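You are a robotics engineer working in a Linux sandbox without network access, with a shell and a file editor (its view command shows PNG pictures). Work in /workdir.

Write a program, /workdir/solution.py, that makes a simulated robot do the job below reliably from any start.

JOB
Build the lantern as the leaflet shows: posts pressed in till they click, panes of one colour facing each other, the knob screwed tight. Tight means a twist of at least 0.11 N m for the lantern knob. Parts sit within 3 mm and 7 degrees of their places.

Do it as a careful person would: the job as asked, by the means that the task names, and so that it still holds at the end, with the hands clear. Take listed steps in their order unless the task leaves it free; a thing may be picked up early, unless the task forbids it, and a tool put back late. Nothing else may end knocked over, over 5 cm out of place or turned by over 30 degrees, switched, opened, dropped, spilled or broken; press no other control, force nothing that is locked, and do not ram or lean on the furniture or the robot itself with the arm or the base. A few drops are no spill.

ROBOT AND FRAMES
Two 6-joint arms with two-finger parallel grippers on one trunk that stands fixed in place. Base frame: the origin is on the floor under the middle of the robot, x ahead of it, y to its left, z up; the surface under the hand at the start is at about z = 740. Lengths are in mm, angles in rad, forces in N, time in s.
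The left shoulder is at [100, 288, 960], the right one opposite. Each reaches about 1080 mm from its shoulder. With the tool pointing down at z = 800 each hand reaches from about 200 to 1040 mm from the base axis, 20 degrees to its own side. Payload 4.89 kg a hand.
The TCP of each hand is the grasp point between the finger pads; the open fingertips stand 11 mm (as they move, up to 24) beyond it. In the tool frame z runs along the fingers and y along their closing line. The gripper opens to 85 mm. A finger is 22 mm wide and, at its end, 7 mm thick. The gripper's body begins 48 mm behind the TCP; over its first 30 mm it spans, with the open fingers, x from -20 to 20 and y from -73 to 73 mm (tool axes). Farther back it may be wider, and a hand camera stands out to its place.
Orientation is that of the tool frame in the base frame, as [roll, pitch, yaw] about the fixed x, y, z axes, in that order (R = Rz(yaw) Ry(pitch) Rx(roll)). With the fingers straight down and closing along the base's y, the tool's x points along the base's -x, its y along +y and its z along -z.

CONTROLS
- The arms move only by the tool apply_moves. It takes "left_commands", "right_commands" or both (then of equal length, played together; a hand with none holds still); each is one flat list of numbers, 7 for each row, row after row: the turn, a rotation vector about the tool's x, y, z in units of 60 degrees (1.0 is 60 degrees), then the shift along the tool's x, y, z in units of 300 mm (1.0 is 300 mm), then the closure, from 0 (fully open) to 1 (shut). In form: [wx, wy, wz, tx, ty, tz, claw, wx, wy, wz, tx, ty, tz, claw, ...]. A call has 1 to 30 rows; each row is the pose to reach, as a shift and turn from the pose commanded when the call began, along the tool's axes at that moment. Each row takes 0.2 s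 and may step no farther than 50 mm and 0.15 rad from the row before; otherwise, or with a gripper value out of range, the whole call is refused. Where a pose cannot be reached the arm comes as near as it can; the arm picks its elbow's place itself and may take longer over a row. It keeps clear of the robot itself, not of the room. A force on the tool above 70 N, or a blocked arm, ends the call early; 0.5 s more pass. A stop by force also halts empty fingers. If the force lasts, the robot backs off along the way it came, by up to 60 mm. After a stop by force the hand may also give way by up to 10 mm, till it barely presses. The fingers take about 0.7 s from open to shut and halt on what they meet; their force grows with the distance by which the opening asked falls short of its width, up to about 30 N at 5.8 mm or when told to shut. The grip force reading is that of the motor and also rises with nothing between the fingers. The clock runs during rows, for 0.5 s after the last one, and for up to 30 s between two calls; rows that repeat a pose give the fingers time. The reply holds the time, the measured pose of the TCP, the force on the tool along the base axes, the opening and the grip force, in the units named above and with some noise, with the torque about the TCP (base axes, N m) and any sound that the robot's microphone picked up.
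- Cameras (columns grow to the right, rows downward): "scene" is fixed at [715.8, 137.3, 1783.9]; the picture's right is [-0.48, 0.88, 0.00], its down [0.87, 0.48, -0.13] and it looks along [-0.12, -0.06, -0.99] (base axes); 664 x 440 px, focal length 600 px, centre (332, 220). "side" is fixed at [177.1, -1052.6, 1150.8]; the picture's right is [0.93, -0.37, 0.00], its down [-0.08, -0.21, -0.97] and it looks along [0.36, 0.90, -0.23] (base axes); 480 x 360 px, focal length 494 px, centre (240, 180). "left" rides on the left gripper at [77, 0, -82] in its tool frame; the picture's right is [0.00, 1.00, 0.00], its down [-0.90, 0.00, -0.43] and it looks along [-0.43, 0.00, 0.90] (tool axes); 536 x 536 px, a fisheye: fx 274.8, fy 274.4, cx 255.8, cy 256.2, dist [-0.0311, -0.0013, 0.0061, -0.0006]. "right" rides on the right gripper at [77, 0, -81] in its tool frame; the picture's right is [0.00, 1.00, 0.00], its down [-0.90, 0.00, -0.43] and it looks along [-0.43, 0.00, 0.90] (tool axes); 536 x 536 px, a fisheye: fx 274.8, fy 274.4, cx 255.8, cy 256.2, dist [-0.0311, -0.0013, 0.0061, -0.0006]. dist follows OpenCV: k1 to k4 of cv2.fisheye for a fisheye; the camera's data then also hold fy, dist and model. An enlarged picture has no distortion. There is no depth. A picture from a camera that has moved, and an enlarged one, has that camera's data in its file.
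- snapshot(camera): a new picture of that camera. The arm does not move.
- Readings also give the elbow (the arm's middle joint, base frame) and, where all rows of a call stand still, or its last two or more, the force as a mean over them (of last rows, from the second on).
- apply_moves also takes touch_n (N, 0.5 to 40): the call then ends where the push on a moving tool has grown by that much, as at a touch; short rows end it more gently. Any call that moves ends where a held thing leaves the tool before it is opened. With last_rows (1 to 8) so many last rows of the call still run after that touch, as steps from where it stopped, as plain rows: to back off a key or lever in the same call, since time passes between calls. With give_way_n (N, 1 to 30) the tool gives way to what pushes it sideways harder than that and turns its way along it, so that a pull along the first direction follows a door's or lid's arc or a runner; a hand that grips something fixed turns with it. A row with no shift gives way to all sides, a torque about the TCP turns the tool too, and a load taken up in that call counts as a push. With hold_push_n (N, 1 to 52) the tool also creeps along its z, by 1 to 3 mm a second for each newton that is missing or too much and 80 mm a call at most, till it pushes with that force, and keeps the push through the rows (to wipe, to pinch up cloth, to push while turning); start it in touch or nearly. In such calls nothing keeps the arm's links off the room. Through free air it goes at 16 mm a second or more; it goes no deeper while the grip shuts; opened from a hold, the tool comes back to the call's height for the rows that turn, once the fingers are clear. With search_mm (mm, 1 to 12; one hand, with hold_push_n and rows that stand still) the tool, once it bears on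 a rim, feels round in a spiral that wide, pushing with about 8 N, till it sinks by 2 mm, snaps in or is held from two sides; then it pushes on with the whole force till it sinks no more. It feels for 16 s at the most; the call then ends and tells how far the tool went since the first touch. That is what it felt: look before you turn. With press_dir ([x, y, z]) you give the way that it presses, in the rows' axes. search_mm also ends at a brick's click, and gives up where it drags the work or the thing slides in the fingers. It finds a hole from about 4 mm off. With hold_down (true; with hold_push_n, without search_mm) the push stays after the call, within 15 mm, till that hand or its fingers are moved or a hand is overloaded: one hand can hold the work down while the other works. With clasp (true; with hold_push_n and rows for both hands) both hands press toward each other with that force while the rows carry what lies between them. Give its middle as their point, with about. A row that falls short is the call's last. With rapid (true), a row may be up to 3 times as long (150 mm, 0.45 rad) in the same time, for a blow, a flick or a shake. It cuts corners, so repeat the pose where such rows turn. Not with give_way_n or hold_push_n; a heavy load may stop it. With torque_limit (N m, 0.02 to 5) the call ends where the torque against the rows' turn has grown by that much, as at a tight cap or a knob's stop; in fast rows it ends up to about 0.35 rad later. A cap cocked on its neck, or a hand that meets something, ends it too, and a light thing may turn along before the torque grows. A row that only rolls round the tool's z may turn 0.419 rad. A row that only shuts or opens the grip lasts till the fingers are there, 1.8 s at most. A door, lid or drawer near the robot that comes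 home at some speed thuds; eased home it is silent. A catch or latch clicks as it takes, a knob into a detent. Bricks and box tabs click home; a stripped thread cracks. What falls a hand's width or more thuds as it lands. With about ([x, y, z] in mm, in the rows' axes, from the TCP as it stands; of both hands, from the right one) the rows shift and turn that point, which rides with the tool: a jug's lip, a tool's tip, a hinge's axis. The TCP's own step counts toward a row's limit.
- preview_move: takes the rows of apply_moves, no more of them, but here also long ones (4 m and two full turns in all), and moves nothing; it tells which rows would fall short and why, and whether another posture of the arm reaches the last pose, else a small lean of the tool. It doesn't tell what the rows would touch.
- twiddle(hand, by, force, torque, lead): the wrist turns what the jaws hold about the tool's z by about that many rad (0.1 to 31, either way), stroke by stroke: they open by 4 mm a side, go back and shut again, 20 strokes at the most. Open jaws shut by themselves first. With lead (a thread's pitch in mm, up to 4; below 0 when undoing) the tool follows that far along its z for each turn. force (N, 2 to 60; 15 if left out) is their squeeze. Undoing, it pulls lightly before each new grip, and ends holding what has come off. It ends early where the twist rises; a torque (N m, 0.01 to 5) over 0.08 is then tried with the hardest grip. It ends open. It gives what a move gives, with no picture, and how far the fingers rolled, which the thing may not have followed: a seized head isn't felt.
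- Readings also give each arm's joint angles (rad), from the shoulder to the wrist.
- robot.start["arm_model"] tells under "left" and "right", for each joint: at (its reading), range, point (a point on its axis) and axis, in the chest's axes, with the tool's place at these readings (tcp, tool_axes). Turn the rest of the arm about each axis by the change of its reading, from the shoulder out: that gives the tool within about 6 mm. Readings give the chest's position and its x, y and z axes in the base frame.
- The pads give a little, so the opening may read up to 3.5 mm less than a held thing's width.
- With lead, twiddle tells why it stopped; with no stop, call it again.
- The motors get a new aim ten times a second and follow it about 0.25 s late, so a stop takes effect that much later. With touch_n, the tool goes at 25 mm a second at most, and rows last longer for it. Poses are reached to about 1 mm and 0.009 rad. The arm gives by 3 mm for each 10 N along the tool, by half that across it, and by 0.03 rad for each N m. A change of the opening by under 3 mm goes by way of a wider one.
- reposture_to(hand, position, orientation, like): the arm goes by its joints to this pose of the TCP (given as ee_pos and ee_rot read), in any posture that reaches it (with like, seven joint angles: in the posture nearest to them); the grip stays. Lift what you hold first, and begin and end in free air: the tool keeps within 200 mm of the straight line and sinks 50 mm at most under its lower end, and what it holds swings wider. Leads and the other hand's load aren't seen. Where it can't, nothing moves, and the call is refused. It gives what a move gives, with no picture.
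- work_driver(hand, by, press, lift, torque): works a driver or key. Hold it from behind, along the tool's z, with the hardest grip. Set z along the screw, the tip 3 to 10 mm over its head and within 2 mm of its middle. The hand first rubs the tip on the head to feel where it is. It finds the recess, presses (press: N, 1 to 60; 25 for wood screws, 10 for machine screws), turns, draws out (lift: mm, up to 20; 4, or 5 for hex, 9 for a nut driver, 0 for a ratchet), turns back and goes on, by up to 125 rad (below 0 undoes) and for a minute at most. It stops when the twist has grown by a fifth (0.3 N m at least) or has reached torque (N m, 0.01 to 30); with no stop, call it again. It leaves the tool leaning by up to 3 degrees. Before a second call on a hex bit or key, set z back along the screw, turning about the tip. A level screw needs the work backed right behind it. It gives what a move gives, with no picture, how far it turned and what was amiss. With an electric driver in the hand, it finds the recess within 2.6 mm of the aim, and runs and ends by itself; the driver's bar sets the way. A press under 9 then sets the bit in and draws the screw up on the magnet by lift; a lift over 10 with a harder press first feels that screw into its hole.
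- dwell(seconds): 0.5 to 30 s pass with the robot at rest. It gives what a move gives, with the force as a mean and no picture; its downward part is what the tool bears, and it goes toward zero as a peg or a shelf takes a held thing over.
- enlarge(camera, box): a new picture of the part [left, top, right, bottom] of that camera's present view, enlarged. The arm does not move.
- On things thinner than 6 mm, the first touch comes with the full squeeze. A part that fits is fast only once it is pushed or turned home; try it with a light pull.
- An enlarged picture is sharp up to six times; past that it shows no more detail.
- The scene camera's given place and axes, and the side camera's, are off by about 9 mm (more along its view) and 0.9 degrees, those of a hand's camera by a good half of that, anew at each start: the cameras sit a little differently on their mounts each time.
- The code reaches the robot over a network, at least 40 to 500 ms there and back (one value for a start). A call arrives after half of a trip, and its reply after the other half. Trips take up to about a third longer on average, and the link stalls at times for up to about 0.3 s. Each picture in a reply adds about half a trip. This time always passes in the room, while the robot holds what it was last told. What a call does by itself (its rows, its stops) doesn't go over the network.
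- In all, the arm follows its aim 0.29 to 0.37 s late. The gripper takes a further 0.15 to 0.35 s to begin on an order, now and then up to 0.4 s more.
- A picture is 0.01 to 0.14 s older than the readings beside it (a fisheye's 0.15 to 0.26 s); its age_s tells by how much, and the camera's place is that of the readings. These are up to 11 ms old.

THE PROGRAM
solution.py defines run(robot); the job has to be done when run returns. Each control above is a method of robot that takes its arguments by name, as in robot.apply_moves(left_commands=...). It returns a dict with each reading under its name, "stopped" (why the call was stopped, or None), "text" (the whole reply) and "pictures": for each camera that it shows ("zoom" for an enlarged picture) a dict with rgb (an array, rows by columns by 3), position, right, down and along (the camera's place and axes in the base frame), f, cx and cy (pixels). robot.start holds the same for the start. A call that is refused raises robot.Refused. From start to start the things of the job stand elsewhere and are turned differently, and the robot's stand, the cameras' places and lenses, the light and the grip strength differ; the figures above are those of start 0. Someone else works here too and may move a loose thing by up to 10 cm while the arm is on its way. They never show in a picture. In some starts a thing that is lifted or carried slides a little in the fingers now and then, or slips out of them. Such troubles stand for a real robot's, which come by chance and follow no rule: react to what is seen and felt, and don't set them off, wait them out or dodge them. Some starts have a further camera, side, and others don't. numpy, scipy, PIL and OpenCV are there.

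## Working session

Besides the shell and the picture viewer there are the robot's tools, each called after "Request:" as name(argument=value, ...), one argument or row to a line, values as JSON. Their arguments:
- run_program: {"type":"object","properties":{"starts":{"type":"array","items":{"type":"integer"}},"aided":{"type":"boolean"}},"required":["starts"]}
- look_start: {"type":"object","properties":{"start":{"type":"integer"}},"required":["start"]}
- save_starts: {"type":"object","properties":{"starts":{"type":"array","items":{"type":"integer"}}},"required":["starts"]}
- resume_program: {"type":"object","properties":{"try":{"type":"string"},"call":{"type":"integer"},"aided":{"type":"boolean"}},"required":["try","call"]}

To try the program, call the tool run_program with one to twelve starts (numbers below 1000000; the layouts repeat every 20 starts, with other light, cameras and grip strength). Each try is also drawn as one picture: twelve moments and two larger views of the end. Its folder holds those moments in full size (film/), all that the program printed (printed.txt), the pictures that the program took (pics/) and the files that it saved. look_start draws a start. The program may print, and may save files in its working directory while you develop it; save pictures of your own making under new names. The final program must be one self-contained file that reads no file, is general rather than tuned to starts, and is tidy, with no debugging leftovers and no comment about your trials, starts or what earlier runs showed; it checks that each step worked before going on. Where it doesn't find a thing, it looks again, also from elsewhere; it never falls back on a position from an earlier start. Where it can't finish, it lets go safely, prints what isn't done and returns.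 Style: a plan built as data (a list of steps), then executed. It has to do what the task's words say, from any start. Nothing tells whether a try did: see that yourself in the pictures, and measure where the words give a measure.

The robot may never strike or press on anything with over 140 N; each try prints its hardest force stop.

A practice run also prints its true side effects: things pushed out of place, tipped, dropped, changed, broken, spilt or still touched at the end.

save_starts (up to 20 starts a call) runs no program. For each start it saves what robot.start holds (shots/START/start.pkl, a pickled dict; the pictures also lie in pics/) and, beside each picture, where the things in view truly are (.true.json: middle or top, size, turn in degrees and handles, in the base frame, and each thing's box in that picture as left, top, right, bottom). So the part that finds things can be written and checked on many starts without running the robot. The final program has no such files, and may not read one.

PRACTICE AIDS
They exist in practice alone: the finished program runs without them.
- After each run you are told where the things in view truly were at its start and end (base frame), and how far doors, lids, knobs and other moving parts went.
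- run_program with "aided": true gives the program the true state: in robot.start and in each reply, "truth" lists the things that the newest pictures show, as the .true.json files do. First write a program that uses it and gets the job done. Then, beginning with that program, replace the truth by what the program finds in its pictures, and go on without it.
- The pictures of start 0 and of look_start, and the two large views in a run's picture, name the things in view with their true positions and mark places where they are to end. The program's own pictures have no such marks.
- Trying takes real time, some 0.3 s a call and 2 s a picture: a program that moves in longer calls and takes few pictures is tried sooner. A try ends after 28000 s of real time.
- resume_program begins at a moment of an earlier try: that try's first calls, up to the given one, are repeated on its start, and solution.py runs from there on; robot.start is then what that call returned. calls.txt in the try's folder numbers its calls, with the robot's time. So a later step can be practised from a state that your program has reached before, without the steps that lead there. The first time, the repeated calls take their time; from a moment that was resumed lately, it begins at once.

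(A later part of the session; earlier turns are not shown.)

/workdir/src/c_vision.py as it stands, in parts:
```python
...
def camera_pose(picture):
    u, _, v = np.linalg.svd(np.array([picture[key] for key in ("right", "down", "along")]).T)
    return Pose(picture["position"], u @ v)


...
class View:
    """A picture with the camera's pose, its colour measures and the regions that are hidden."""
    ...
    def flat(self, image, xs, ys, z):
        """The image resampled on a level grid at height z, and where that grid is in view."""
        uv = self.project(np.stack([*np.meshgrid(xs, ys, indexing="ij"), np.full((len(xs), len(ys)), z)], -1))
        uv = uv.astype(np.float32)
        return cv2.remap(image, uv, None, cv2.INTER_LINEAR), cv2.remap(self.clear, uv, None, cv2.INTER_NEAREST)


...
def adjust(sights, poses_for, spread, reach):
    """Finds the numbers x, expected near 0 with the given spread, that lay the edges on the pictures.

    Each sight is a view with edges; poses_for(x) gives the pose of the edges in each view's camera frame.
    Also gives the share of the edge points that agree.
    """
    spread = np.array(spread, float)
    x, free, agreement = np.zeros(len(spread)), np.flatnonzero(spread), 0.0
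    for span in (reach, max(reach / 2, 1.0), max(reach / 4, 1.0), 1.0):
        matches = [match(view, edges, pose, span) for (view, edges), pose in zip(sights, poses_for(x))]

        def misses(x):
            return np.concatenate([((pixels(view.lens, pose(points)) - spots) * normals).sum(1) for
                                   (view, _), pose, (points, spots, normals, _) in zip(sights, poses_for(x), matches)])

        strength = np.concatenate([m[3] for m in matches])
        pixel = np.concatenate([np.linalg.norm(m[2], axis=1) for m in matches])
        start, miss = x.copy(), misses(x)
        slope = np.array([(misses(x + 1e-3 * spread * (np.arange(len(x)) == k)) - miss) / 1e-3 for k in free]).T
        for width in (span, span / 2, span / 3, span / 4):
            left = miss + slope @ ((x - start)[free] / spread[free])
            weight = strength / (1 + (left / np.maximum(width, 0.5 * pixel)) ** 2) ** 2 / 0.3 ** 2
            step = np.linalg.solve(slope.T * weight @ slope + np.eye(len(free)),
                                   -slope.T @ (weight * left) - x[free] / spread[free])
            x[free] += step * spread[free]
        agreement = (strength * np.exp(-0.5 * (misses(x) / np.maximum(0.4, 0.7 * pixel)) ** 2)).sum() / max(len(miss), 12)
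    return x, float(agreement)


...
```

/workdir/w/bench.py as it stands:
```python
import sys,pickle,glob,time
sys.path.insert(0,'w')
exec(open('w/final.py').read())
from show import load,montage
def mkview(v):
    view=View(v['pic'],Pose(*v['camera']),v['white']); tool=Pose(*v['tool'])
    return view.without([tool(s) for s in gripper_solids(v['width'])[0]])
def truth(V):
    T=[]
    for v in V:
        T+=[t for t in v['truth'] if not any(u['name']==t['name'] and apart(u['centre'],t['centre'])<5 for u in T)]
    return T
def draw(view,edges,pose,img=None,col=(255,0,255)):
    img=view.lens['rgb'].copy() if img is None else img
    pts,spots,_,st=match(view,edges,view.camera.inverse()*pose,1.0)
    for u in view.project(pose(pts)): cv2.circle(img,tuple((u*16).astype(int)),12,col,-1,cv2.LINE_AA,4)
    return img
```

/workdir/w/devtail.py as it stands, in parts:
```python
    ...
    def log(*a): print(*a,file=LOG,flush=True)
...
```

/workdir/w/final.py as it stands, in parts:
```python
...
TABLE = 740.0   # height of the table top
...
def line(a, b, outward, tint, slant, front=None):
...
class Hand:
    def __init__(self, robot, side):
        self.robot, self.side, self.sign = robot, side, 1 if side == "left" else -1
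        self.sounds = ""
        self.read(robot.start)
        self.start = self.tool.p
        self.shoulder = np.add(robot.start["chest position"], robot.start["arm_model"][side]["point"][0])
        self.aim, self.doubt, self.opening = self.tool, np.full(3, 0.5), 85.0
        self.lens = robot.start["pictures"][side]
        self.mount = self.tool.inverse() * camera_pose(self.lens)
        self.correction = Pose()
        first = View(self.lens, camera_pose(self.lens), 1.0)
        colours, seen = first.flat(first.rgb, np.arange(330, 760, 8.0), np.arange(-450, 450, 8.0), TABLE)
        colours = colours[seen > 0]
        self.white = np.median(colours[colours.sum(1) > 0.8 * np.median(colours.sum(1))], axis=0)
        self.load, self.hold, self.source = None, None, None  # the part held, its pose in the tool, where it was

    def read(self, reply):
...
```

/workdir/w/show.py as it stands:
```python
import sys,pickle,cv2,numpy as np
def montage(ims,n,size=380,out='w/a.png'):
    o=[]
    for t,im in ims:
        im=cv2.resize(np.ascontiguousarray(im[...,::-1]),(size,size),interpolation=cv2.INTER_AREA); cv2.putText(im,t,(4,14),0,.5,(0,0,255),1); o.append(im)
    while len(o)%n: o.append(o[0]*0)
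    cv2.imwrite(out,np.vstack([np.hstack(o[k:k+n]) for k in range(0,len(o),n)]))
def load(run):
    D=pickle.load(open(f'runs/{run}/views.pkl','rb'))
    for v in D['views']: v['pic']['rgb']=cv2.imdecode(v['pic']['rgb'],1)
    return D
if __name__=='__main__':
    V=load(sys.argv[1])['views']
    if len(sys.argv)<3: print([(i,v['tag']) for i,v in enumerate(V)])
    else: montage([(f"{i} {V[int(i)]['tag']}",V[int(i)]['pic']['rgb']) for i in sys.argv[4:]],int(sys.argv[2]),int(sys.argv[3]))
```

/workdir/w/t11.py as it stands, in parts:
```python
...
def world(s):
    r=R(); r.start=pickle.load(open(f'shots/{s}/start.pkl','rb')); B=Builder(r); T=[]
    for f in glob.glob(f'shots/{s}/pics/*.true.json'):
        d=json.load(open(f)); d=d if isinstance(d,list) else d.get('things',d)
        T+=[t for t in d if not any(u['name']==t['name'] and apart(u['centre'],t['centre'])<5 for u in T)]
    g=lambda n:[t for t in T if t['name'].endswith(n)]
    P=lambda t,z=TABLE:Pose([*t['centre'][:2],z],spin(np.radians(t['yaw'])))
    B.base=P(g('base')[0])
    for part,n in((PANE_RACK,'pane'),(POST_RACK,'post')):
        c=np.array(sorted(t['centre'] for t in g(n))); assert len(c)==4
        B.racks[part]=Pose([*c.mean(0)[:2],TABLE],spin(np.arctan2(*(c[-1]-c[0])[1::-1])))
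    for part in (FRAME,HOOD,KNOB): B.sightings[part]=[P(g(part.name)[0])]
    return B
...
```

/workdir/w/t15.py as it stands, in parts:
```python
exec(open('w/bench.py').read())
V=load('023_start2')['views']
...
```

Request:
run_program(
  starts=[0,1,2,3,4,5],
  aided=true,
)

```text
start 0: the program ran to its end; ended at 1036 s after 673 calls; force stops 0; side effects: none; picture: runs/024_start0/film.png
truly, at the start (base frame, mm): lantern base middle [663.0, 15.0, 755.0], turned -5.0 degrees; candle dish middle [485.0, 212.0, 748.0], turned -102.0 degrees; beeswax candle middle [478.0, 70.0, 769.0], turned -143.0 degrees; orange pane middle [602.0, 303.0, 794.0], turned -77.0 degrees; orange pane middle [691.0, 324.0, 794.0], turned -77.0 degrees; green pane middle [646.0, 314.0, 794.0], turned -77.0 degrees; green pane middle [736.0, 335.0, 794.0], turned -77.0 degrees; lantern frame middle [648.0, -160.0, 746.0], turned -25.0 degrees; lantern hood middle [482.0, -75.0, 769.0], turned 62.0 degrees; lantern post middle [612.0, 152.0, 806.0], turned -82.0 degrees; lantern post middle [658.0, 158.0, 806.0], turned -82.0 degrees; lantern post middle [703.0, 165.0, 806.0], turned -82.0 degrees; lantern post middle [749.0, 171.0, 806.0], turned -82.0 degrees; lantern knob middle [731.0, -291.0, 754.0], turned 136.0 degrees; pane holder middle [669.0, 319.0, 752.0], turned 13.0 degrees; post holder middle [680.0, 162.0, 748.0], turned 8.0 degrees
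truly, at the end (base frame, mm): lantern base middle [664.0, 15.0, 755.0], turned -5.0 degrees; candle dish middle [485.0, 212.0, 748.0], turned -102.0 degrees; beeswax candle middle [478.0, 70.0, 769.0], turned -143.0 degrees; orange pane middle [626.0, 307.0, 805.0], turned -77.0 degrees; orange pane middle [712.0, 10.0, 815.0], turned -95.0 degrees; green pane middle [648.0, 314.0, 794.0], turned -77.0 degrees; green pane middle [736.0, 335.0, 794.0], turned -77.0 degrees; lantern frame middle [648.0, -160.0, 746.0], turned -25.0 degrees; lantern hood middle [482.0, -75.0, 769.0], turned 62.0 degrees; lantern post middle [707.0, -37.0, 816.0], turned -95.0 degrees; lantern post middle [716.0, 58.0, 816.0], turned -95.0 degrees; lantern post middle [611.0, -28.0, 816.0], turned -96.0 degrees; lantern post middle [620.0, 67.0, 816.0], turned -95.0 degrees; lantern knob middle [731.0, -291.0, 754.0], turned 136.0 degrees; carousel vane middle [538.0, -373.0, 763.0], turned 90.0 degrees; carousel vane middle [586.0, -373.0, 763.0], turned 90.0 degrees
slide in the first orange pane: the orange pane slipped out of the fingers
standing up the orange pane: the left hand was stopped on its way
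standing up the orange pane: the left hand was stopped on its way
standing up the orange pane: the left hand was stopped on its way
standing up the orange pane: the left hand was stopped on its way
standing up the orange pane: the left hand was stopped on its way
slide in the first orange pane: the fingers met something on the way to the orange pane
slide in the second orange pane, facing it: the orange pane is not in sight
slide in the second orange pane, facing it: the orange pane is not in sight
slide in the second orange pane, facing it: the orange pane is not in sight
slide in the second orange pane, facing it: the orange pane is not in sight
FAILED slide in the second orange pane, facing it

start 1: the program ran to its end; ended at 1604 s after 754 calls; force stops 0; side effects: none; picture: runs/024_start1/film.png
truly, at the start (base frame, mm): lantern base middle [598.0, 111.0, 755.0], turned 77.0 degrees; candle dish middle [741.0, 114.0, 748.0], turned 38.0 degrees; beeswax candle middle [466.0, 155.0, 769.0], turned -125.0 degrees; orange pane middle [545.0, 396.0, 794.0], turned -104.0 degrees; orange pane middle [634.0, 374.0, 794.0], turned -104.0 degrees; green pane middle [589.0, 385.0, 794.0], turned -104.0 degrees; green pane middle [679.0, 363.0, 794.0], turned -104.0 degrees; lantern frame middle [751.0, -125.0, 746.0], turned 69.0 degrees; lantern hood middle [496.0, -81.0, 769.0], turned -120.0 degrees; lantern post middle [508.0, 257.0, 806.0], turned -99.0 degrees; lantern post middle [554.0, 250.0, 806.0], turned -99.0 degrees; lantern post middle [599.0, 242.0, 806.0], turned -99.0 degrees; lantern post middle [645.0, 235.0, 806.0], turned -99.0 degrees; lantern knob middle [486.0, -216.0, 754.0], turned -50.0 degrees; pane holder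 middle [612.0, 380.0, 752.0], turned -14.0 degrees; post holder middle [577.0, 246.0, 748.0], turned -9.0 degrees
truly, at the end (base frame, mm): lantern base middle [599.0, 110.0, 755.0], turned 77.0 degrees; candle dish middle [741.0, 114.0, 748.0], turned 38.0 degrees; beeswax candle middle [466.0, 155.0, 769.0], turned -125.0 degrees; orange pane middle [567.0, 392.0, 805.0], turned -104.0 degrees; orange pane middle [646.0, 99.0, 815.0], turned -103.0 degrees; green pane middle [590.0, 385.0, 794.0], turned -104.0 degrees; green pane middle [677.0, 364.0, 794.0], turned -104.0 degrees; lantern frame middle [751.0, -125.0, 746.0], turned 69.0 degrees; lantern hood middle [496.0, -81.0, 769.0], turned -120.0 degrees; lantern post middle [635.0, 53.0, 816.0], turned -103.0 degrees; lantern post middle [656.0, 147.0, 816.0], turned -103.0 degrees; lantern post middle [542.0, 74.0, 816.0], turned -103.0 degrees; lantern post middle [563.0, 168.0, 816.0], turned -103.0 degrees; lantern knob middle [486.0, -216.0, 754.0], turned -50.0 degrees; carousel vane middle [538.0, -323.0, 763.0], turned 90.0 degrees; carousel vane middle [586.0, -323.0, 763.0], turned 90.0 degrees
slide in the first orange pane: the orange pane slipped out of the fingers
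standing up the orange pane: the orange pane slipped out of the fingers
slide in the second orange pane, facing it: the orange pane slipped out of the fingers
standing up the orange pane: the left hand was stopped on its way
standing up the orange pane: the left hand was stopped on its way
standing up the orange pane: the left hand was stopped on its way
standing up the orange pane: the left hand was stopped on its way
standing up the orange pane: the left hand was stopped on its way
slide in the second orange pane, facing it: the orange pane is not in sight
standing up the orange pane: the left hand was stopped on its way
standing up the orange pane: the left hand was stopped on its way
standing up the orange pane: the left hand was stopped on its way
standing up the orange pane: the left hand was stopped on its way
standing up the orange pane: the left hand was stopped on its way
slide in the second orange pane, facing it: the orange pane is not in sight
standing up the orange pane: the left hand was stopped on its way
standing up the orange pane: the left hand was stopped on its way
standing up the orange pane: the left hand was stopped on its way
standing up the orange pane: the left hand was stopped on its way
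standing up the orange pane: the left hand was stopped on its way
slide in the second orange pane, facing it: the orange pane is not in sight
standing up the orange pane: the left hand was stopped on its way
standing up the orange pane: the left hand was stopped on its way
standing up the orange pane: the left hand was stopped on its way
standing up the orange pane: the left hand was stopped on its way
standing up the orange pane: the left hand was stopped on its way
FAILED slide in the second orange pane, facing it

start 2: the program ran to its end; ended at 1426 s after 858 calls; force stops 0; side effects: none; picture: runs/024_start2/film.png
truly, at the start (base frame, mm): lantern base middle [668.0, 35.0, 755.0], turned -81.0 degrees; candle dish middle [804.0, 66.0, 748.0], turned 45.0 degrees; beeswax candle middle [515.0, 170.0, 769.0], turned 65.0 degrees; orange pane middle [610.0, 309.0, 794.0], turned -74.0 degrees; orange pane middle [699.0, 335.0, 794.0], turned -74.0 degrees; green pane middle [654.0, 322.0, 794.0], turned -74.0 degrees; green pane middle [743.0, 348.0, 794.0], turned -74.0 degrees; lantern frame middle [752.0, -195.0, 746.0], turned -116.0 degrees; lantern hood middle [537.0, -122.0, 769.0], turned 86.0 degrees; lantern post middle [664.0, 163.0, 806.0], turned -96.0 degrees; lantern post middle [710.0, 159.0, 806.0], turned -96.0 degrees; lantern post middle [756.0, 154.0, 806.0], turned -96.0 degrees; lantern post middle [801.0, 149.0, 806.0], turned -96.0 degrees; lantern knob middle [557.0, 33.0, 754.0], turned -3.0 degrees; pane holder middle [677.0, 329.0, 752.0], turned 16.0 degrees; carousel vane middle [634.0, -373.0, 763.0], turned 90.0 degrees
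truly, at the end (base frame, mm): lantern base middle [668.0, 35.0, 755.0], turned -81.0 degrees; candle dish middle [804.0, 66.0, 748.0], turned 45.0 degrees; beeswax candle middle [515.0, 170.0, 769.0], turned 65.0 degrees; orange pane middle [715.0, 42.0, 815.0], turned -81.0 degrees; orange pane middle [621.0, 28.0, 815.0], turned -81.0 degrees; green pane middle [676.0, -12.0, 815.0], turned 9.0 degrees; green pane middle [680.0, 354.0, 766.0], turned -69.0 degrees; lantern frame middle [752.0, -195.0, 746.0], turned -116.0 degrees; lantern hood middle [537.0, -122.0, 769.0], turned 86.0 degrees; lantern post middle [723.0, -4.0, 816.0], turned -81.0 degrees; lantern post middle [708.0, 90.0, 816.0], turned -81.0 degrees; lantern post middle [628.0, -19.0, 816.0], turned -81.0 degrees; lantern post middle [613.0, 75.0, 816.0], turned -80.0 degrees; lantern knob middle [557.0, 33.0, 754.0], turned -3.0 degrees; carousel vane middle [538.0, -373.0, 763.0], turned 90.0 degrees; carousel vane middle [586.0, -373.0, 763.0], turned 90.0 degrees
slide in the first orange pane: the orange pane slipped out of the fingers
slide in the second orange pane, facing it: the orange pane slipped out of the fingers
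slide in the first green pane: the green pane slipped out of the fingers
slide in the second green pane, facing it: the green pane slipped out of the fingers
standing up the green pane: the left hand was stopped on its way
standing up the green pane: the left hand was stopped on its way
standing up the green pane: the left hand was stopped on its way
slide in the second green pane, facing it: the green pane is not in sight
standing up the green pane: the left hand was stopped on its way
standing up the green pane: the left hand was stopped on its way
standing up the green pane: the left hand was stopped on its way
standing up the green pane: the left hand was stopped on its way
standing up the green pane: the left hand was stopped on its way
slide in the second green pane, facing it: the green pane is not in sight
standing up the green pane: the left hand was stopped on its way
standing up the green pane: the left hand was stopped on its way
standing up the green pane: the left hand was stopped on its way
standing up the green pane: the left hand was stopped on its way
standing up the green pane: the left hand was stopped on its way
slide in the second green pane, facing it: the green pane is not in sight
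standing up the green pane: the left hand was stopped on its way
standing up the green pane: the left hand was stopped on its way
standing up the green pane: the left hand was stopped on its way
standing up the green pane: the left hand was stopped on its way
standing up the green pane: the left hand was stopped on its way
FAILED slide in the second green pane, facing it

start 3: the program ran to its end; ended at 834 s after 441 calls; force stops 0; side effects: none; picture: runs/024_start3/film.png
truly, at the start (base frame, mm): lantern base middle [729.0, 74.0, 755.0], turned 25.0 degrees; candle dish middle [564.0, 122.0, 748.0], turned -12.0 degrees; beeswax candle middle [484.0, 169.0, 769.0], turned 112.0 degrees; orange pane middle [597.0, 326.0, 794.0], turned -54.0 degrees; orange pane middle [672.0, 380.0, 794.0], turned -54.0 degrees; green pane middle [634.0, 353.0, 794.0], turned -54.0 degrees; green pane middle [709.0, 406.0, 794.0], turned -54.0 degrees; lantern frame middle [669.0, -185.0, 746.0], turned 98.0 degrees; lantern hood middle [496.0, -24.0, 769.0], turned -15.0 degrees; lantern post middle [599.0, 234.0, 806.0], turned -90.0 degrees; lantern post middle [645.0, 234.0, 806.0], turned -90.0 degrees; lantern post middle [691.0, 234.0, 806.0], turned -90.0 degrees; lantern post middle [737.0, 234.0, 806.0], turned -90.0 degrees; lantern knob middle [497.0, -178.0, 754.0], turned 142.0 degrees; pane holder middle [653.0, 366.0, 752.0], turned 36.0 degrees; carousel vane middle [538.0, -323.0, 763.0], turned 90.0 degrees
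truly, at the end (base frame, mm): lantern base middle [729.0, 74.0, 755.0], turned 25.0 degrees; candle dish middle [564.0, 122.0, 748.0], turned -12.0 degrees; beeswax candle middle [484.0, 169.0, 769.0], turned 112.0 degrees; orange pane middle [772.0, 94.0, 815.0], turned -65.0 degrees; orange pane middle [686.0, 54.0, 815.0], turned -65.0 degrees; green pane middle [750.0, 31.0, 815.0], turned 25.0 degrees; green pane middle [708.0, 118.0, 815.0], turned 25.0 degrees; lantern frame middle [669.0, -185.0, 746.0], turned 98.0 degrees; lantern hood middle [496.0, -24.0, 769.0], turned -15.0 degrees; lantern post middle [793.0, 51.0, 816.0], turned -65.0 degrees; lantern post middle [752.0, 138.0, 816.0], turned -65.0 degrees; lantern post middle [706.0, 11.0, 816.0], turned -65.0 degrees; lantern post middle [665.0, 98.0, 816.0], turned -65.0 degrees; lantern knob middle [497.0, -178.0, 754.0], turned 142.0 degrees; carousel vane middle [538.0, -323.0, 763.0], turned 90.0 degrees; carousel vane middle [586.0, -323.0, 763.0], turned 90.0 degrees
slide in the first orange pane: the orange pane slipped out of the fingers
slide in the second orange pane, facing it: the orange pane slipped out of the fingers
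slide in the first green pane: the green pane slipped out of the fingers
slide in the second green pane, facing it: the green pane slipped out of the fingers

start 4: the program ran to its end; ended at 1015 s after 634 calls; force stops 0; side effects: none; picture: runs/024_start4/film.png
truly, at the start (base frame, mm): lantern base middle [690.0, -14.0, 755.0], turned 24.0 degrees; candle dish middle [462.0, 166.0, 748.0], turned -145.0 degrees; beeswax candle middle [445.0, -170.0, 769.0], turned 143.0 degrees; orange pane middle [566.0, 220.0, 794.0], turned -53.0 degrees; orange pane middle [640.0, 276.0, 794.0], turned -53.0 degrees; green pane middle [603.0, 248.0, 794.0], turned -53.0 degrees; green pane middle [677.0, 303.0, 794.0], turned -53.0 degrees; lantern frame middle [719.0, -234.0, 746.0], turned 85.0 degrees; lantern hood middle [561.0, -196.0, 769.0], turned 53.0 degrees; lantern post middle [549.0, 125.0, 806.0], turned -90.0 degrees; lantern post middle [595.0, 125.0, 806.0], turned -90.0 degrees; lantern post middle [641.0, 125.0, 806.0], turned -90.0 degrees; lantern post middle [687.0, 125.0, 806.0], turned -90.0 degrees; lantern knob middle [466.0, 50.0, 754.0], turned -153.0 degrees; pane holder middle [621.0, 262.0, 752.0], turned 37.0 degrees; carousel vane middle [584.0, -423.0, 763.0], turned 90.0 degrees
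truly, at the end (base frame, mm): lantern base middle [691.0, -14.0, 755.0], turned 24.0 degrees; candle dish middle [462.0, 166.0, 748.0], turned -145.0 degrees; beeswax candle middle [445.0, -170.0, 769.0], turned 143.0 degrees; orange pane middle [587.0, 233.0, 805.0], turned -53.0 degrees; orange pane middle [734.0, 6.0, 815.0], turned -66.0 degrees; green pane middle [604.0, 249.0, 794.0], turned -53.0 degrees; green pane middle [677.0, 304.0, 794.0], turned -53.0 degrees; lantern frame middle [719.0, -234.0, 746.0], turned 85.0 degrees; lantern hood middle [561.0, -196.0, 769.0], turned 53.0 degrees; lantern post middle [754.0, -38.0, 816.0], turned -66.0 degrees; lantern post middle [715.0, 50.0, 816.0], turned -66.0 degrees; lantern post middle [667.0, -77.0, 816.0], turned -66.0 degrees; lantern post middle [627.0, 10.0, 816.0], turned -156.0 degrees; lantern knob middle [466.0, 50.0, 754.0], turned -153.0 degrees; carousel vane middle [488.0, -423.0, 763.0], turned 90.0 degrees; carousel vane middle [536.0, -423.0, 763.0], turned 90.0 degrees
slide in the first orange pane: the orange pane slipped out of the fingers
standing up the orange pane: the left hand was stopped on its way
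slide in the first orange pane: the left hand was stopped on its way
slide in the first orange pane: the fingers met something on the way to the orange pane
slide in the second orange pane, facing it: the orange pane is not in sight
slide in the second orange pane, facing it: the orange pane is not in sight
slide in the second orange pane, facing it: the orange pane is not in sight
slide in the second orange pane, facing it: the orange pane is not in sight
FAILED slide in the second orange pane, facing it

start 5: the program ran to its end; ended at 909 s after 601 calls; force stops 0; side effects: none; picture: runs/024_start5/film.png
truly, at the start (base frame, mm): lantern base middle [627.0, 36.0, 755.0], turned 56.0 degrees; candle dish middle [385.0, 124.0, 748.0], turned -89.0 degrees; beeswax candle middle [407.0, -282.0, 769.0], turned -101.0 degrees; orange pane middle [383.0, 317.0, 794.0], turned -90.0 degrees; orange pane middle [475.0, 318.0, 794.0], turned -90.0 degrees; green pane middle [429.0, 318.0, 794.0], turned -90.0 degrees; green pane middle [521.0, 318.0, 794.0], turned -90.0 degrees; lantern frame middle [632.0, -232.0, 746.0], turned 87.0 degrees; lantern hood middle [476.0, -128.0, 769.0], turned -121.0 degrees; lantern post middle [551.0, 201.0, 806.0], turned -97.0 degrees; lantern post middle [597.0, 195.0, 806.0], turned -97.0 degrees; lantern post middle [643.0, 190.0, 806.0], turned -97.0 degrees; lantern post middle [688.0, 184.0, 806.0], turned -97.0 degrees; lantern knob middle [575.0, -99.0, 754.0], turned -33.0 degrees; pane holder middle [452.0, 318.0, 752.0], turned 0.0 degrees; lantern leaflet middle [876.0, -28.0, 873.0], turned -90.0 degrees
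truly, at the end (base frame, mm): lantern base middle [627.0, 36.0, 755.0], turned 56.0 degrees; candle dish middle [385.0, 124.0, 748.0], turned -89.0 degrees; beeswax candle middle [407.0, -282.0, 769.0], turned -101.0 degrees; orange pane middle [667.0, 8.0, 815.0], turned 56.0 degrees; orange pane middle [450.0, 319.0, 805.0], turned -90.0 degrees; green pane middle [427.0, 317.0, 794.0], turned -90.0 degrees; green pane middle [521.0, 318.0, 794.0], turned -90.0 degrees; lantern frame middle [632.0, -232.0, 746.0], turned 87.0 degrees; lantern hood middle [476.0, -128.0, 769.0], turned -121.0 degrees; lantern post middle [640.0, -31.0, 816.0], turned -124.0 degrees; lantern post middle [694.0, 48.0, 816.0], turned -124.0 degrees; lantern post middle [561.0, 23.0, 816.0], turned -125.0 degrees; lantern post middle [615.0, 102.0, 816.0], turned -124.0 degrees; lantern knob middle [575.0, -99.0, 754.0], turned -33.0 degrees; carousel vane middle [486.0, -373.0, 763.0], turned 90.0 degrees; carousel vane middle [438.0, -373.0, 763.0], turned 90.0 degrees
slide in the first orange pane: the orange pane slipped out of the fingers
standing up the orange pane: the left hand was stopped on its way
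slide in the first orange pane: the left hand was stopped on its way
slide in the first orange pane: the fingers met something on the way to the orange pane
slide in the second orange pane, facing it: the orange pane is not in sight
slide in the second orange pane, facing it: the orange pane is not in sight
slide in the second orange pane, facing it: the orange pane is not in sight
slide in the second orange pane, facing it: the fingers met something on the way to the orange pane
FAILED slide in the second orange pane, facing it
```

```bash
cd /workdir && cat > w/lg.sh <<'EOF'
#!/bin/bash
# usage: lg.sh RUN FROM-PATTERN NLINES
sed -n "/^$2/,\$p" runs/$1/log.txt | grep -v -E "^     [a-z]|^  (lantern|confirm|took)" | sed 's/  */ /g' | cut -c1-${4:-230} | head -$3
EOF
chmod +x w/lg.sh; for s in 0 4; do echo == $s; w/lg.sh 024_start$s "slide in the first orange" 16; done; echo == 3;  w/lg.sh 024_start3 "slide in the first orange" 90 | grep -v -E "#[0-9]+ [0-9]|hold"
```

```text
== 0
slide in the first orange pane (#116 t=209.7)
 look left v41 q0.77 [602.0 302.4 745.0 y-76.8] true(+0.0 +0.6 +0.0 y-0.2 t0)
 #128 229.1 apply_moves [611.4, 246.1, 995.0] F [1.0, -0.9, -0.7] w 10.7 ['heard: thud']
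!! slide in the first orange pane: the orange pane slipped out of the fingers
 look left v44 q0.20 MISS [601.9 302.4 745.0 y-76.8]
 search r70 v47 | q0.73 [627. 306. 804.] t31 true([-1. 1. 1.] t31) | q0.28 [635. 343. 769.] t90 true([ -9. -36. 36.] t31) | q0.25 [650. 274. 752.] t88 true([-24. 33. 53.] t31)
 carry #144 cost 5.5 open 12 lean 0.95 at [36. -0. 32.] tool [611.0 350.3 795.9 y-76.5] lean 1.05 -> [600.1 310.5 761.1 y103.2] tilt 0.38 tool [593.6 338.3 815.1 y-76.8]
 #145 256.9 apply_moves [625.5, 358.6, 907.4] F [-0.7, -0.3, 0.9] w 12.0 ['the left forearm leant on something, up to 44 N', 'stopped in row 17 (left hand): the arm was blocked (forearm on something outside); the commanded pos']
!! standing up the orange pane: the left hand was stopped on its way
 #146 258.1 apply_moves [625.2, 358.4, 907.0] F [-0.1, -0.2, 0.5] w 24.2 ['the left forearm leant on something, up to 20 N']
 #147 260.2 apply_moves [624.8, 358.2, 979.3] F [-0.5, -0.5, 0.4] w 24.2 ['the left forearm leant on something, up to 44 N', 'hardest press of base, trunk or arm so far: 32 N']
 #148 265.1 apply_moves [607.4, 307.4, 940.0] F [0.0, 0.5, 0.4] w 24.2 ['the left forearm leant on something, up to 21 N', 'hardest press of base, trunk or arm so far: 32 N']
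 #150 267.7 apply_moves [684.7, 377.9, 939.4] F [0.2, 0.3, -0.7] w 24.2 ['hardest press of base, trunk or arm so far: 32 N']
 #152 270.5 apply_moves [684.3, 236.6, 940.0] F [1.2, -0.6, 0.5] w 24.2 ['hardest press of base, trunk or arm so far: 32 N']
 search r70 v50 | q0.73 [626. 306. 804.] t31 true([-0. 1. 1.] t31) | q0.18 [637. 346. 804.] t13 true([-11. -39. 1.] t31) | q0.16 [640. 279. 801.] t7 true([-14. 28. 4.] t31)
 carry #154 cost 6.9 open 12 lean 0.95 at [36. -0. 35.] tool [612.4 350.9 798.2 y-76.7] lean 1.05 -> [600.1 310.5 761.1 y103.2] tilt 0.38 tool [593.9 337.3 817.9 y-76.8]
== 4
slide in the first orange pane (#118 t=214.1)
 look left v40 q0.75 [567.1 220.8 745.0 y-53.2] true(-1.1 -0.8 +0.0 y+0.2 t0)
 #130 238.0 apply_moves [593.4, 167.9, 994.3] F [-0.3, -0.5, 0.7] w 10.9 ['heard: thud']
!! slide in the first orange pane: the orange pane slipped out of the fingers
 look left v43 q0.14 MISS [566.5 220.4 745.0 y-53.0]
 search r70 v46 | q0.78 [588. 234. 805.] t31 true([-1. 0. 0.] t31) | q0.28 [583. 281. 794.] t4 true([ 4. -47. 11.] t31) | q0.19 [612. 216. 801.] t31 true([-25. 18. 4.] t31)
 carry #145 cost 6.3 open 12 lean 0.95 at [36. -0. 32.] tool [556.1 268.2 796.5 y-53.0] lean 1.05 -> [561.5 227.0 761.1 y127.0] tilt 0.38 tool [544.1 249.7 815.1 y-53.0]
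 #146 266.5 apply_moves [545.7, 300.9, 930.4] F [0.1, 0.3, -0.2] w 12.2 ['the left forearm leant on something, up to 40 N', 'stopped in row 17 (left hand): the arm was blocked (forearm on something outside); the commanded pos']
!! standing up the orange pane: the left hand was stopped on its way
 #147 267.9 apply_moves [545.2, 300.6, 930.2] F [-0.1, 0.3, -0.1] w 23.9 ['the left forearm leant on something, up to 19 N']
 #148 269.2 apply_moves [544.1, 300.9, 947.0] F [-0.5, -0.2, 0.5] w 23.9 ['the left forearm leant on something, up to 49 N', 'hardest press of base, trunk or arm so far: 36 N', 'stopped in row 4 (left hand): the arm was blocked (f
!! slide in the first orange pane: the left hand was stopped on its way
 #149 273.0 apply_moves [590.3, 239.3, 958.4] F [-0.8, 0.9, -0.6] w 20.1 ['the left forearm leant on something, up to 5 N', 'hardest press of base, trunk or arm so far: 36 N']
 #152 275.9 apply_moves [540.5, 203.1, 957.5] F [0.5, 0.7, -0.6] w 20.1 ['hardest press of base, trunk or arm so far: 36 N']
 look left v48 q0.14 MISS [567.1 220.8 745.0 y-53.2]
 #154 279.2 apply_moves [664.0, 290.7, 955.4] F [-0.1, 0.0, -0.4] w 20.1 ['hardest press of base, trunk or arm so far: 36 N']
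== 3
slide in the first orange pane (#127 t=237.7)
 look left v40 q0.74 [596.9 326.2 745.0 y-54.5] true(+0.1 -0.2 +0.0 y+0.5 t0)
!! slide in the first orange pane: the orange pane slipped out of the fingers
 look left v43 q0.38 MISS [596.8 326.2 745.0 y-54.5]
 search r70 v46 | q0.63 [598. 320. 804.] t17 true([ 1. -1. 0.] t17)
 carry #156 cost 3.4 open 12 lean 0 at [ 0. 0. 80.] tool [589.2 328.7 845.8 y-54.6] lean 0.29 -> [596.8 326.2 745.0 y125.5] tilt 0.00 tool [597.1 326.4 838.0 y-54.5]
 wiggled to [597.8 327.6 858. ]
 wiggled to [596.8 326.8 838.3]
 lowered True [-0.1 -0.3 -0.1] true(+0.2 -0.2 +0.0 y+0.5 t1)
 look left v48 q0.76 [596.1 325.6 745.0 y-54.3] true(-0.1 +0.4 +0.0 y+0.3 t0)
 rescue over # 177
 look left v50 q0.73 [596.0 325.6 745.0 y-54.3] true(+0.0 +0.4 +0.0 y+0.3 t0)
 lowered True [-0.1 -0.1 -0.2] true(+0.9 -0.6 +0.0 y+0.2 t0)
slide in the second orange pane, facing it (#200 t=377.7)
 look left v56 q0.74 [670.1 379.4 745.0 y-54.3] true(+0.9 -0.4 +0.0 y+0.3 t0)
!! slide in the second orange pane, facing it: the orange pane slipped out of the fingers
 look left v59 q0.11 MISS [670.3 379.6 745.0 y-54.2]
 search r70 v62 | q0.72 [651. 364. 805.] t31 true([ 1. -1. 0.] t31) | q0.25 [652. 333. 766.] t90 true([-0. 30. 39.] t31)
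 carry #232 cost 7.0 open 12 lean 0.95 at [36. -0. 35.] tool [626.8 403.4 799.4 y-54.6] lean 1.05 -> [665.5 386.4 761.1 y125.8] tilt 0.38 tool [649.7 408.8 817.9 y-54.2]
 lowered True [ 0.1 -0.7 -1.8] true(+11.5 -15.4 -17.1 y-0.8 t21)
 look left v64 q0.41 MISS [670.3 379.6 745.0 y-54.2]
 search r70 v67 | q0.65 [672. 376. 802.] t14 true([-0. -0. 1.] t15) | q0.19 [703. 406. 764.] t89 true([-31. -30. 39.] t15)
 carry #257 cost 3.3 open 12 lean 0 at [ 0. 0. 80.] tool [678.8 367.2 844.8 y-54.3] lean 0.25 -> [670.3 379.6 745.0 y-54.2] tilt 0.00 tool [670.6 379.9 838.0 y-54.2]
 lowered True [ 0.6 -0.9 -0.5] true(+0.7 -1.6 +0.0 y+0.2 t0)
 look left v69 q0.74 [670.0 378.3 745.0 y-54.4] true(-0.0 -1.3 +0.0 y+0.4 t2)
 rescue over # 273
 look left v71 q0.77 [670.2 378.4 745.0 y-54.4] true(-0.2 -1.4 +0.0 y+0.4 t2)
 lowered True [ 0.4 0.7 -0.1] true(+1.1 -0.1 +0.0 y+0.2 t0)
slide in the first green pane (#296 t=553.4)
 look left v77 q0.82 [630.5 349.8 745.0 y-54.5] true(+0.5 +0.2 +0.0 y-0.5 t0)
!! slide in the first green pane: the green pane slipped out of the fingers
 look left v80 q0.84 [630.4 349.4 745.0 y-54.6] true(+2.6 +1.6 +0.0 y-0.4 t3)
 rescue over # 318
 look left v82 q0.87 [630.1 349.5 745.0 y-54.6] true(+2.9 +1.5 +0.0 y-0.4 t3)
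 lowered True [ 0.7 -0. -0.3] true(+1.6 +0.4 +0.0 y+0.3 t0)
slide in the second green pane, facing it (#341 t=629.0)
 look left v88 q0.85 [708.1 405.3 745.0 y-54.6] true(-1.1 -1.3 +0.0 y-0.4 t3)
!! slide in the second green pane, facing it: the green pane slipped out of the fingers
 look left v91 q0.38 MISS [708.3 405.4 745.0 y-55.1]
 search r70 v94 | q0.55 [704. 405. 802.] t14 true([-0. 0. 1.] t15)
 carry #372 cost 3.3 open 12 lean 0 at [ 0. 0. 80.] tool [697.8 413.5 845.0 y-55.1] lean 0.25 -> [708.3 405.4 745.0 y-55.1] tilt 0.04 tool [704.9 403.0 837.9 y-55.1]
 wiggled to [704. 403.2 858.8]
 wiggled to [703.4 403.4 858.4]
 lowered False [-2.3 -0.6 31.6] true(-3.3 -2.4 +32.0 y+0.1 t3)
 wiggled to [705.8 400.6 858.6]
 wiggled to [706.2 399.1 858.6]
 lowered False [-0.6 -1.7 30.6] true(-2.7 -3.4 +31.0 y+0.1 t3)
 wiggled to [704.4 405.2 858.6]
 wiggled to [704.3 404.8 858.5]
 lowered False [ 0.2 1.7 32.9] true(-0.9 -0.5 +33.0 y+0.1 t2)
 look left v96 q0.82 [706.5 402.1 745.0 y-55.0] true(+0.5 +0.9 -0.0 y-0.0 t0)
 rescue over # 417
 look left v98 q0.85 [706.5 402.3 745.0 y-55.0] true(+0.5 +0.7 -0.0 y-0.0 t0)
 lowered True [ 0. -0.4 -0.4] true(-0.2 +0.0 +0.0 y+0.2 t0)
take the hands away (#439 t=828.1)
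```

```bash
cd /workdir && ls runs/024_start0 runs/024_start0/film; sed -n '144,147p' runs/024_start0/calls.txt | cut -c1-200; python3 - <<'EOF'
import cv2,numpy as np,glob
ims=[]
for s in (0,1,2,4,5,3):
    for c in ('scene',):
        f=glob.glob(f'/workdir/shots/{s}/pics/*_{c}.png')
        if f: ims.append(cv2.resize(cv2.imread(f[0]),(500,331)))
cv2.imwrite('/workdir/w/a.png',np.vstack([np.hstack(ims[i:i+3]) for i in (0,3)]))
EOF
```

```text
runs/024_start0:
calls.txt
film
film.png
log.txt
pics
printed.txt
solution.py
views.pkl

runs/024_start0/film:
00_0s.png
01_32s.png
02_88s.png
03_122s.png
04_179s.png
05_223s.png
06_323s.png
07_415s.png
08_581s.png
09_720s.png
10_937s.png
11_1036s.png
144 248.0 s enlarge
145 256.9 s apply_moves
146 258.1 s apply_moves
147 260.2 s apply_moves
```

View /workdir/w/a.png

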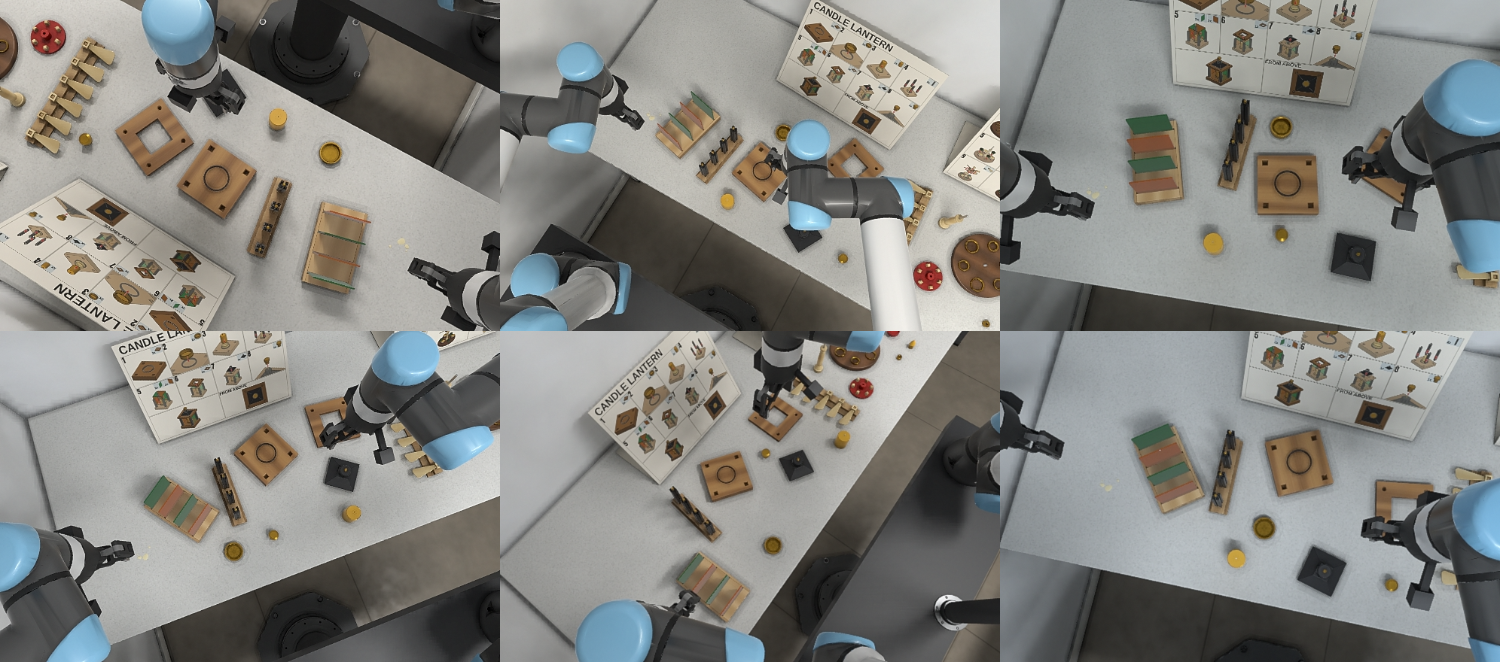

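View /workdir/start0/pics/000_side.png

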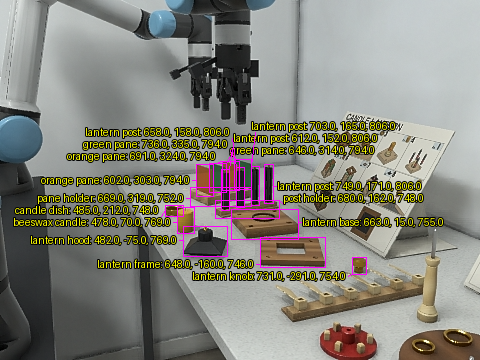

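```bash
cd /workdir && cat > w/t16.py <<'EOF'
exec(open('w/bench.py').read())
np.set_printoptions(precision=2,suppress=True,linewidth=200)
st=pickle.load(open('shots/0/start.pkl','rb'))
for side in ('left','right'):
    m=st['arm_model'][side]
    print(side,st[side+'_ee_pos'],st[side+'_elbow'])
    for k in range(len(m['at'])): print(' ',m['at'][k],m['range'][k],np.add(m['point'][k],st['chest position']),m['axis'][k])
ims=[]
for s in range(20):
    st=pickle.load(open(f'shots/{s}/start.pkl','rb'))
    pic=st['pictures']['left']; v=View(pic,camera_pose(pic),255.)
    xs,ys=np.arange(300,1100,4.),np.arange(300,1100,4.)
    im,seen=v.flat(v.rgb,xs,ys,TABLE)
    g=(im.sum(2)*(seen>0))[25:100].mean(0)
    im=np.ascontiguousarray((np.clip(im,0,1)*255).astype(np.uint8)[::-1,::-1,::-1])
    for y in (600,700,800,900): cv2.line(im,(199-(y-300)//4,0),(199-(y-300)//4,10),(0,0,255))
    cv2.putText(im,f'{s} {st["left_ee_pos"][1]:.0f}',(3,195),0,.45,(0,0,255))
    ims.append(im)
cv2.imwrite('w/a.png',np.vstack([np.hstack(ims[i:i+7]+[ims[0]*0]*(7-len(ims[i:i+7]))) for i in range(0,20,7)]))
EOF
python3 w/t16.py
```

```text
left [643.9, 457.0, 1004.7] [154.1, 444.9, 1370.9]
  -0.29426 [-2.96706, 2.96706] [ 59.9 419.9 960. ] [0.0, 0.0, -1.0]
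  0.23457 [-1.65806, 1.95477] [ 99.9 287.8 960. ] [-0.29, 0.957, 0.0]
  0.0 [0.0, 0.0] [ 99.9 287.8 960. ] [0.0, 0.0, 0.0]
  1.66522 [0.03491, 2.86234] [ 156.4  441.8 1373.4] [-0.29, 0.957, 0.0]
  1.89979 [-1.15192, 4.76475] [ 511.5  549.4 1246.7] [0.29, -0.957, 0.0]
  1.5708 [-2.96706, 2.96706] [ 548.3  427.9 1246.7] [0.957, 0.29, 0.0001]
  -0.29426 [-3.05433, 3.05433] [ 644.   456.9 1146.7] [-0.0001, 0.0001, 1.0]
right [558.7, -45.8, 1028.5] [175.0, -357.9, 1367.7]
  0.42708 [-2.96706, 2.96706] [  59.9 -420.1  960. ] [0.0, 0.0, 1.0]
  0.30683 [-1.65806, 1.95477] [   2.7 -294.5  960. ] [-0.4142, 0.9102, 0.0]
  0.0 [0.0, 0.0] [   2.7 -294.5  960. ] [0.0, 0.0, 0.0]
  1.50814 [0.03491, 2.86234] [ 173.9 -360.5 1365.1] [-0.4142, 0.9102, 0.0]
  1.81549 [-1.15192, 4.76475] [ 520.1 -203.  1270.4] [0.4142, -0.9102, 0.0]
  1.57097 [-2.96706, 2.96706] [ 467.5  -87.4 1270.4] [-0.9102, -0.4142, -0.0006]
  0.42691 [-3.05433, 3.05433] [ 558.5  -46.  1170.4] [0.0006, 0.0001, -1.0]
```

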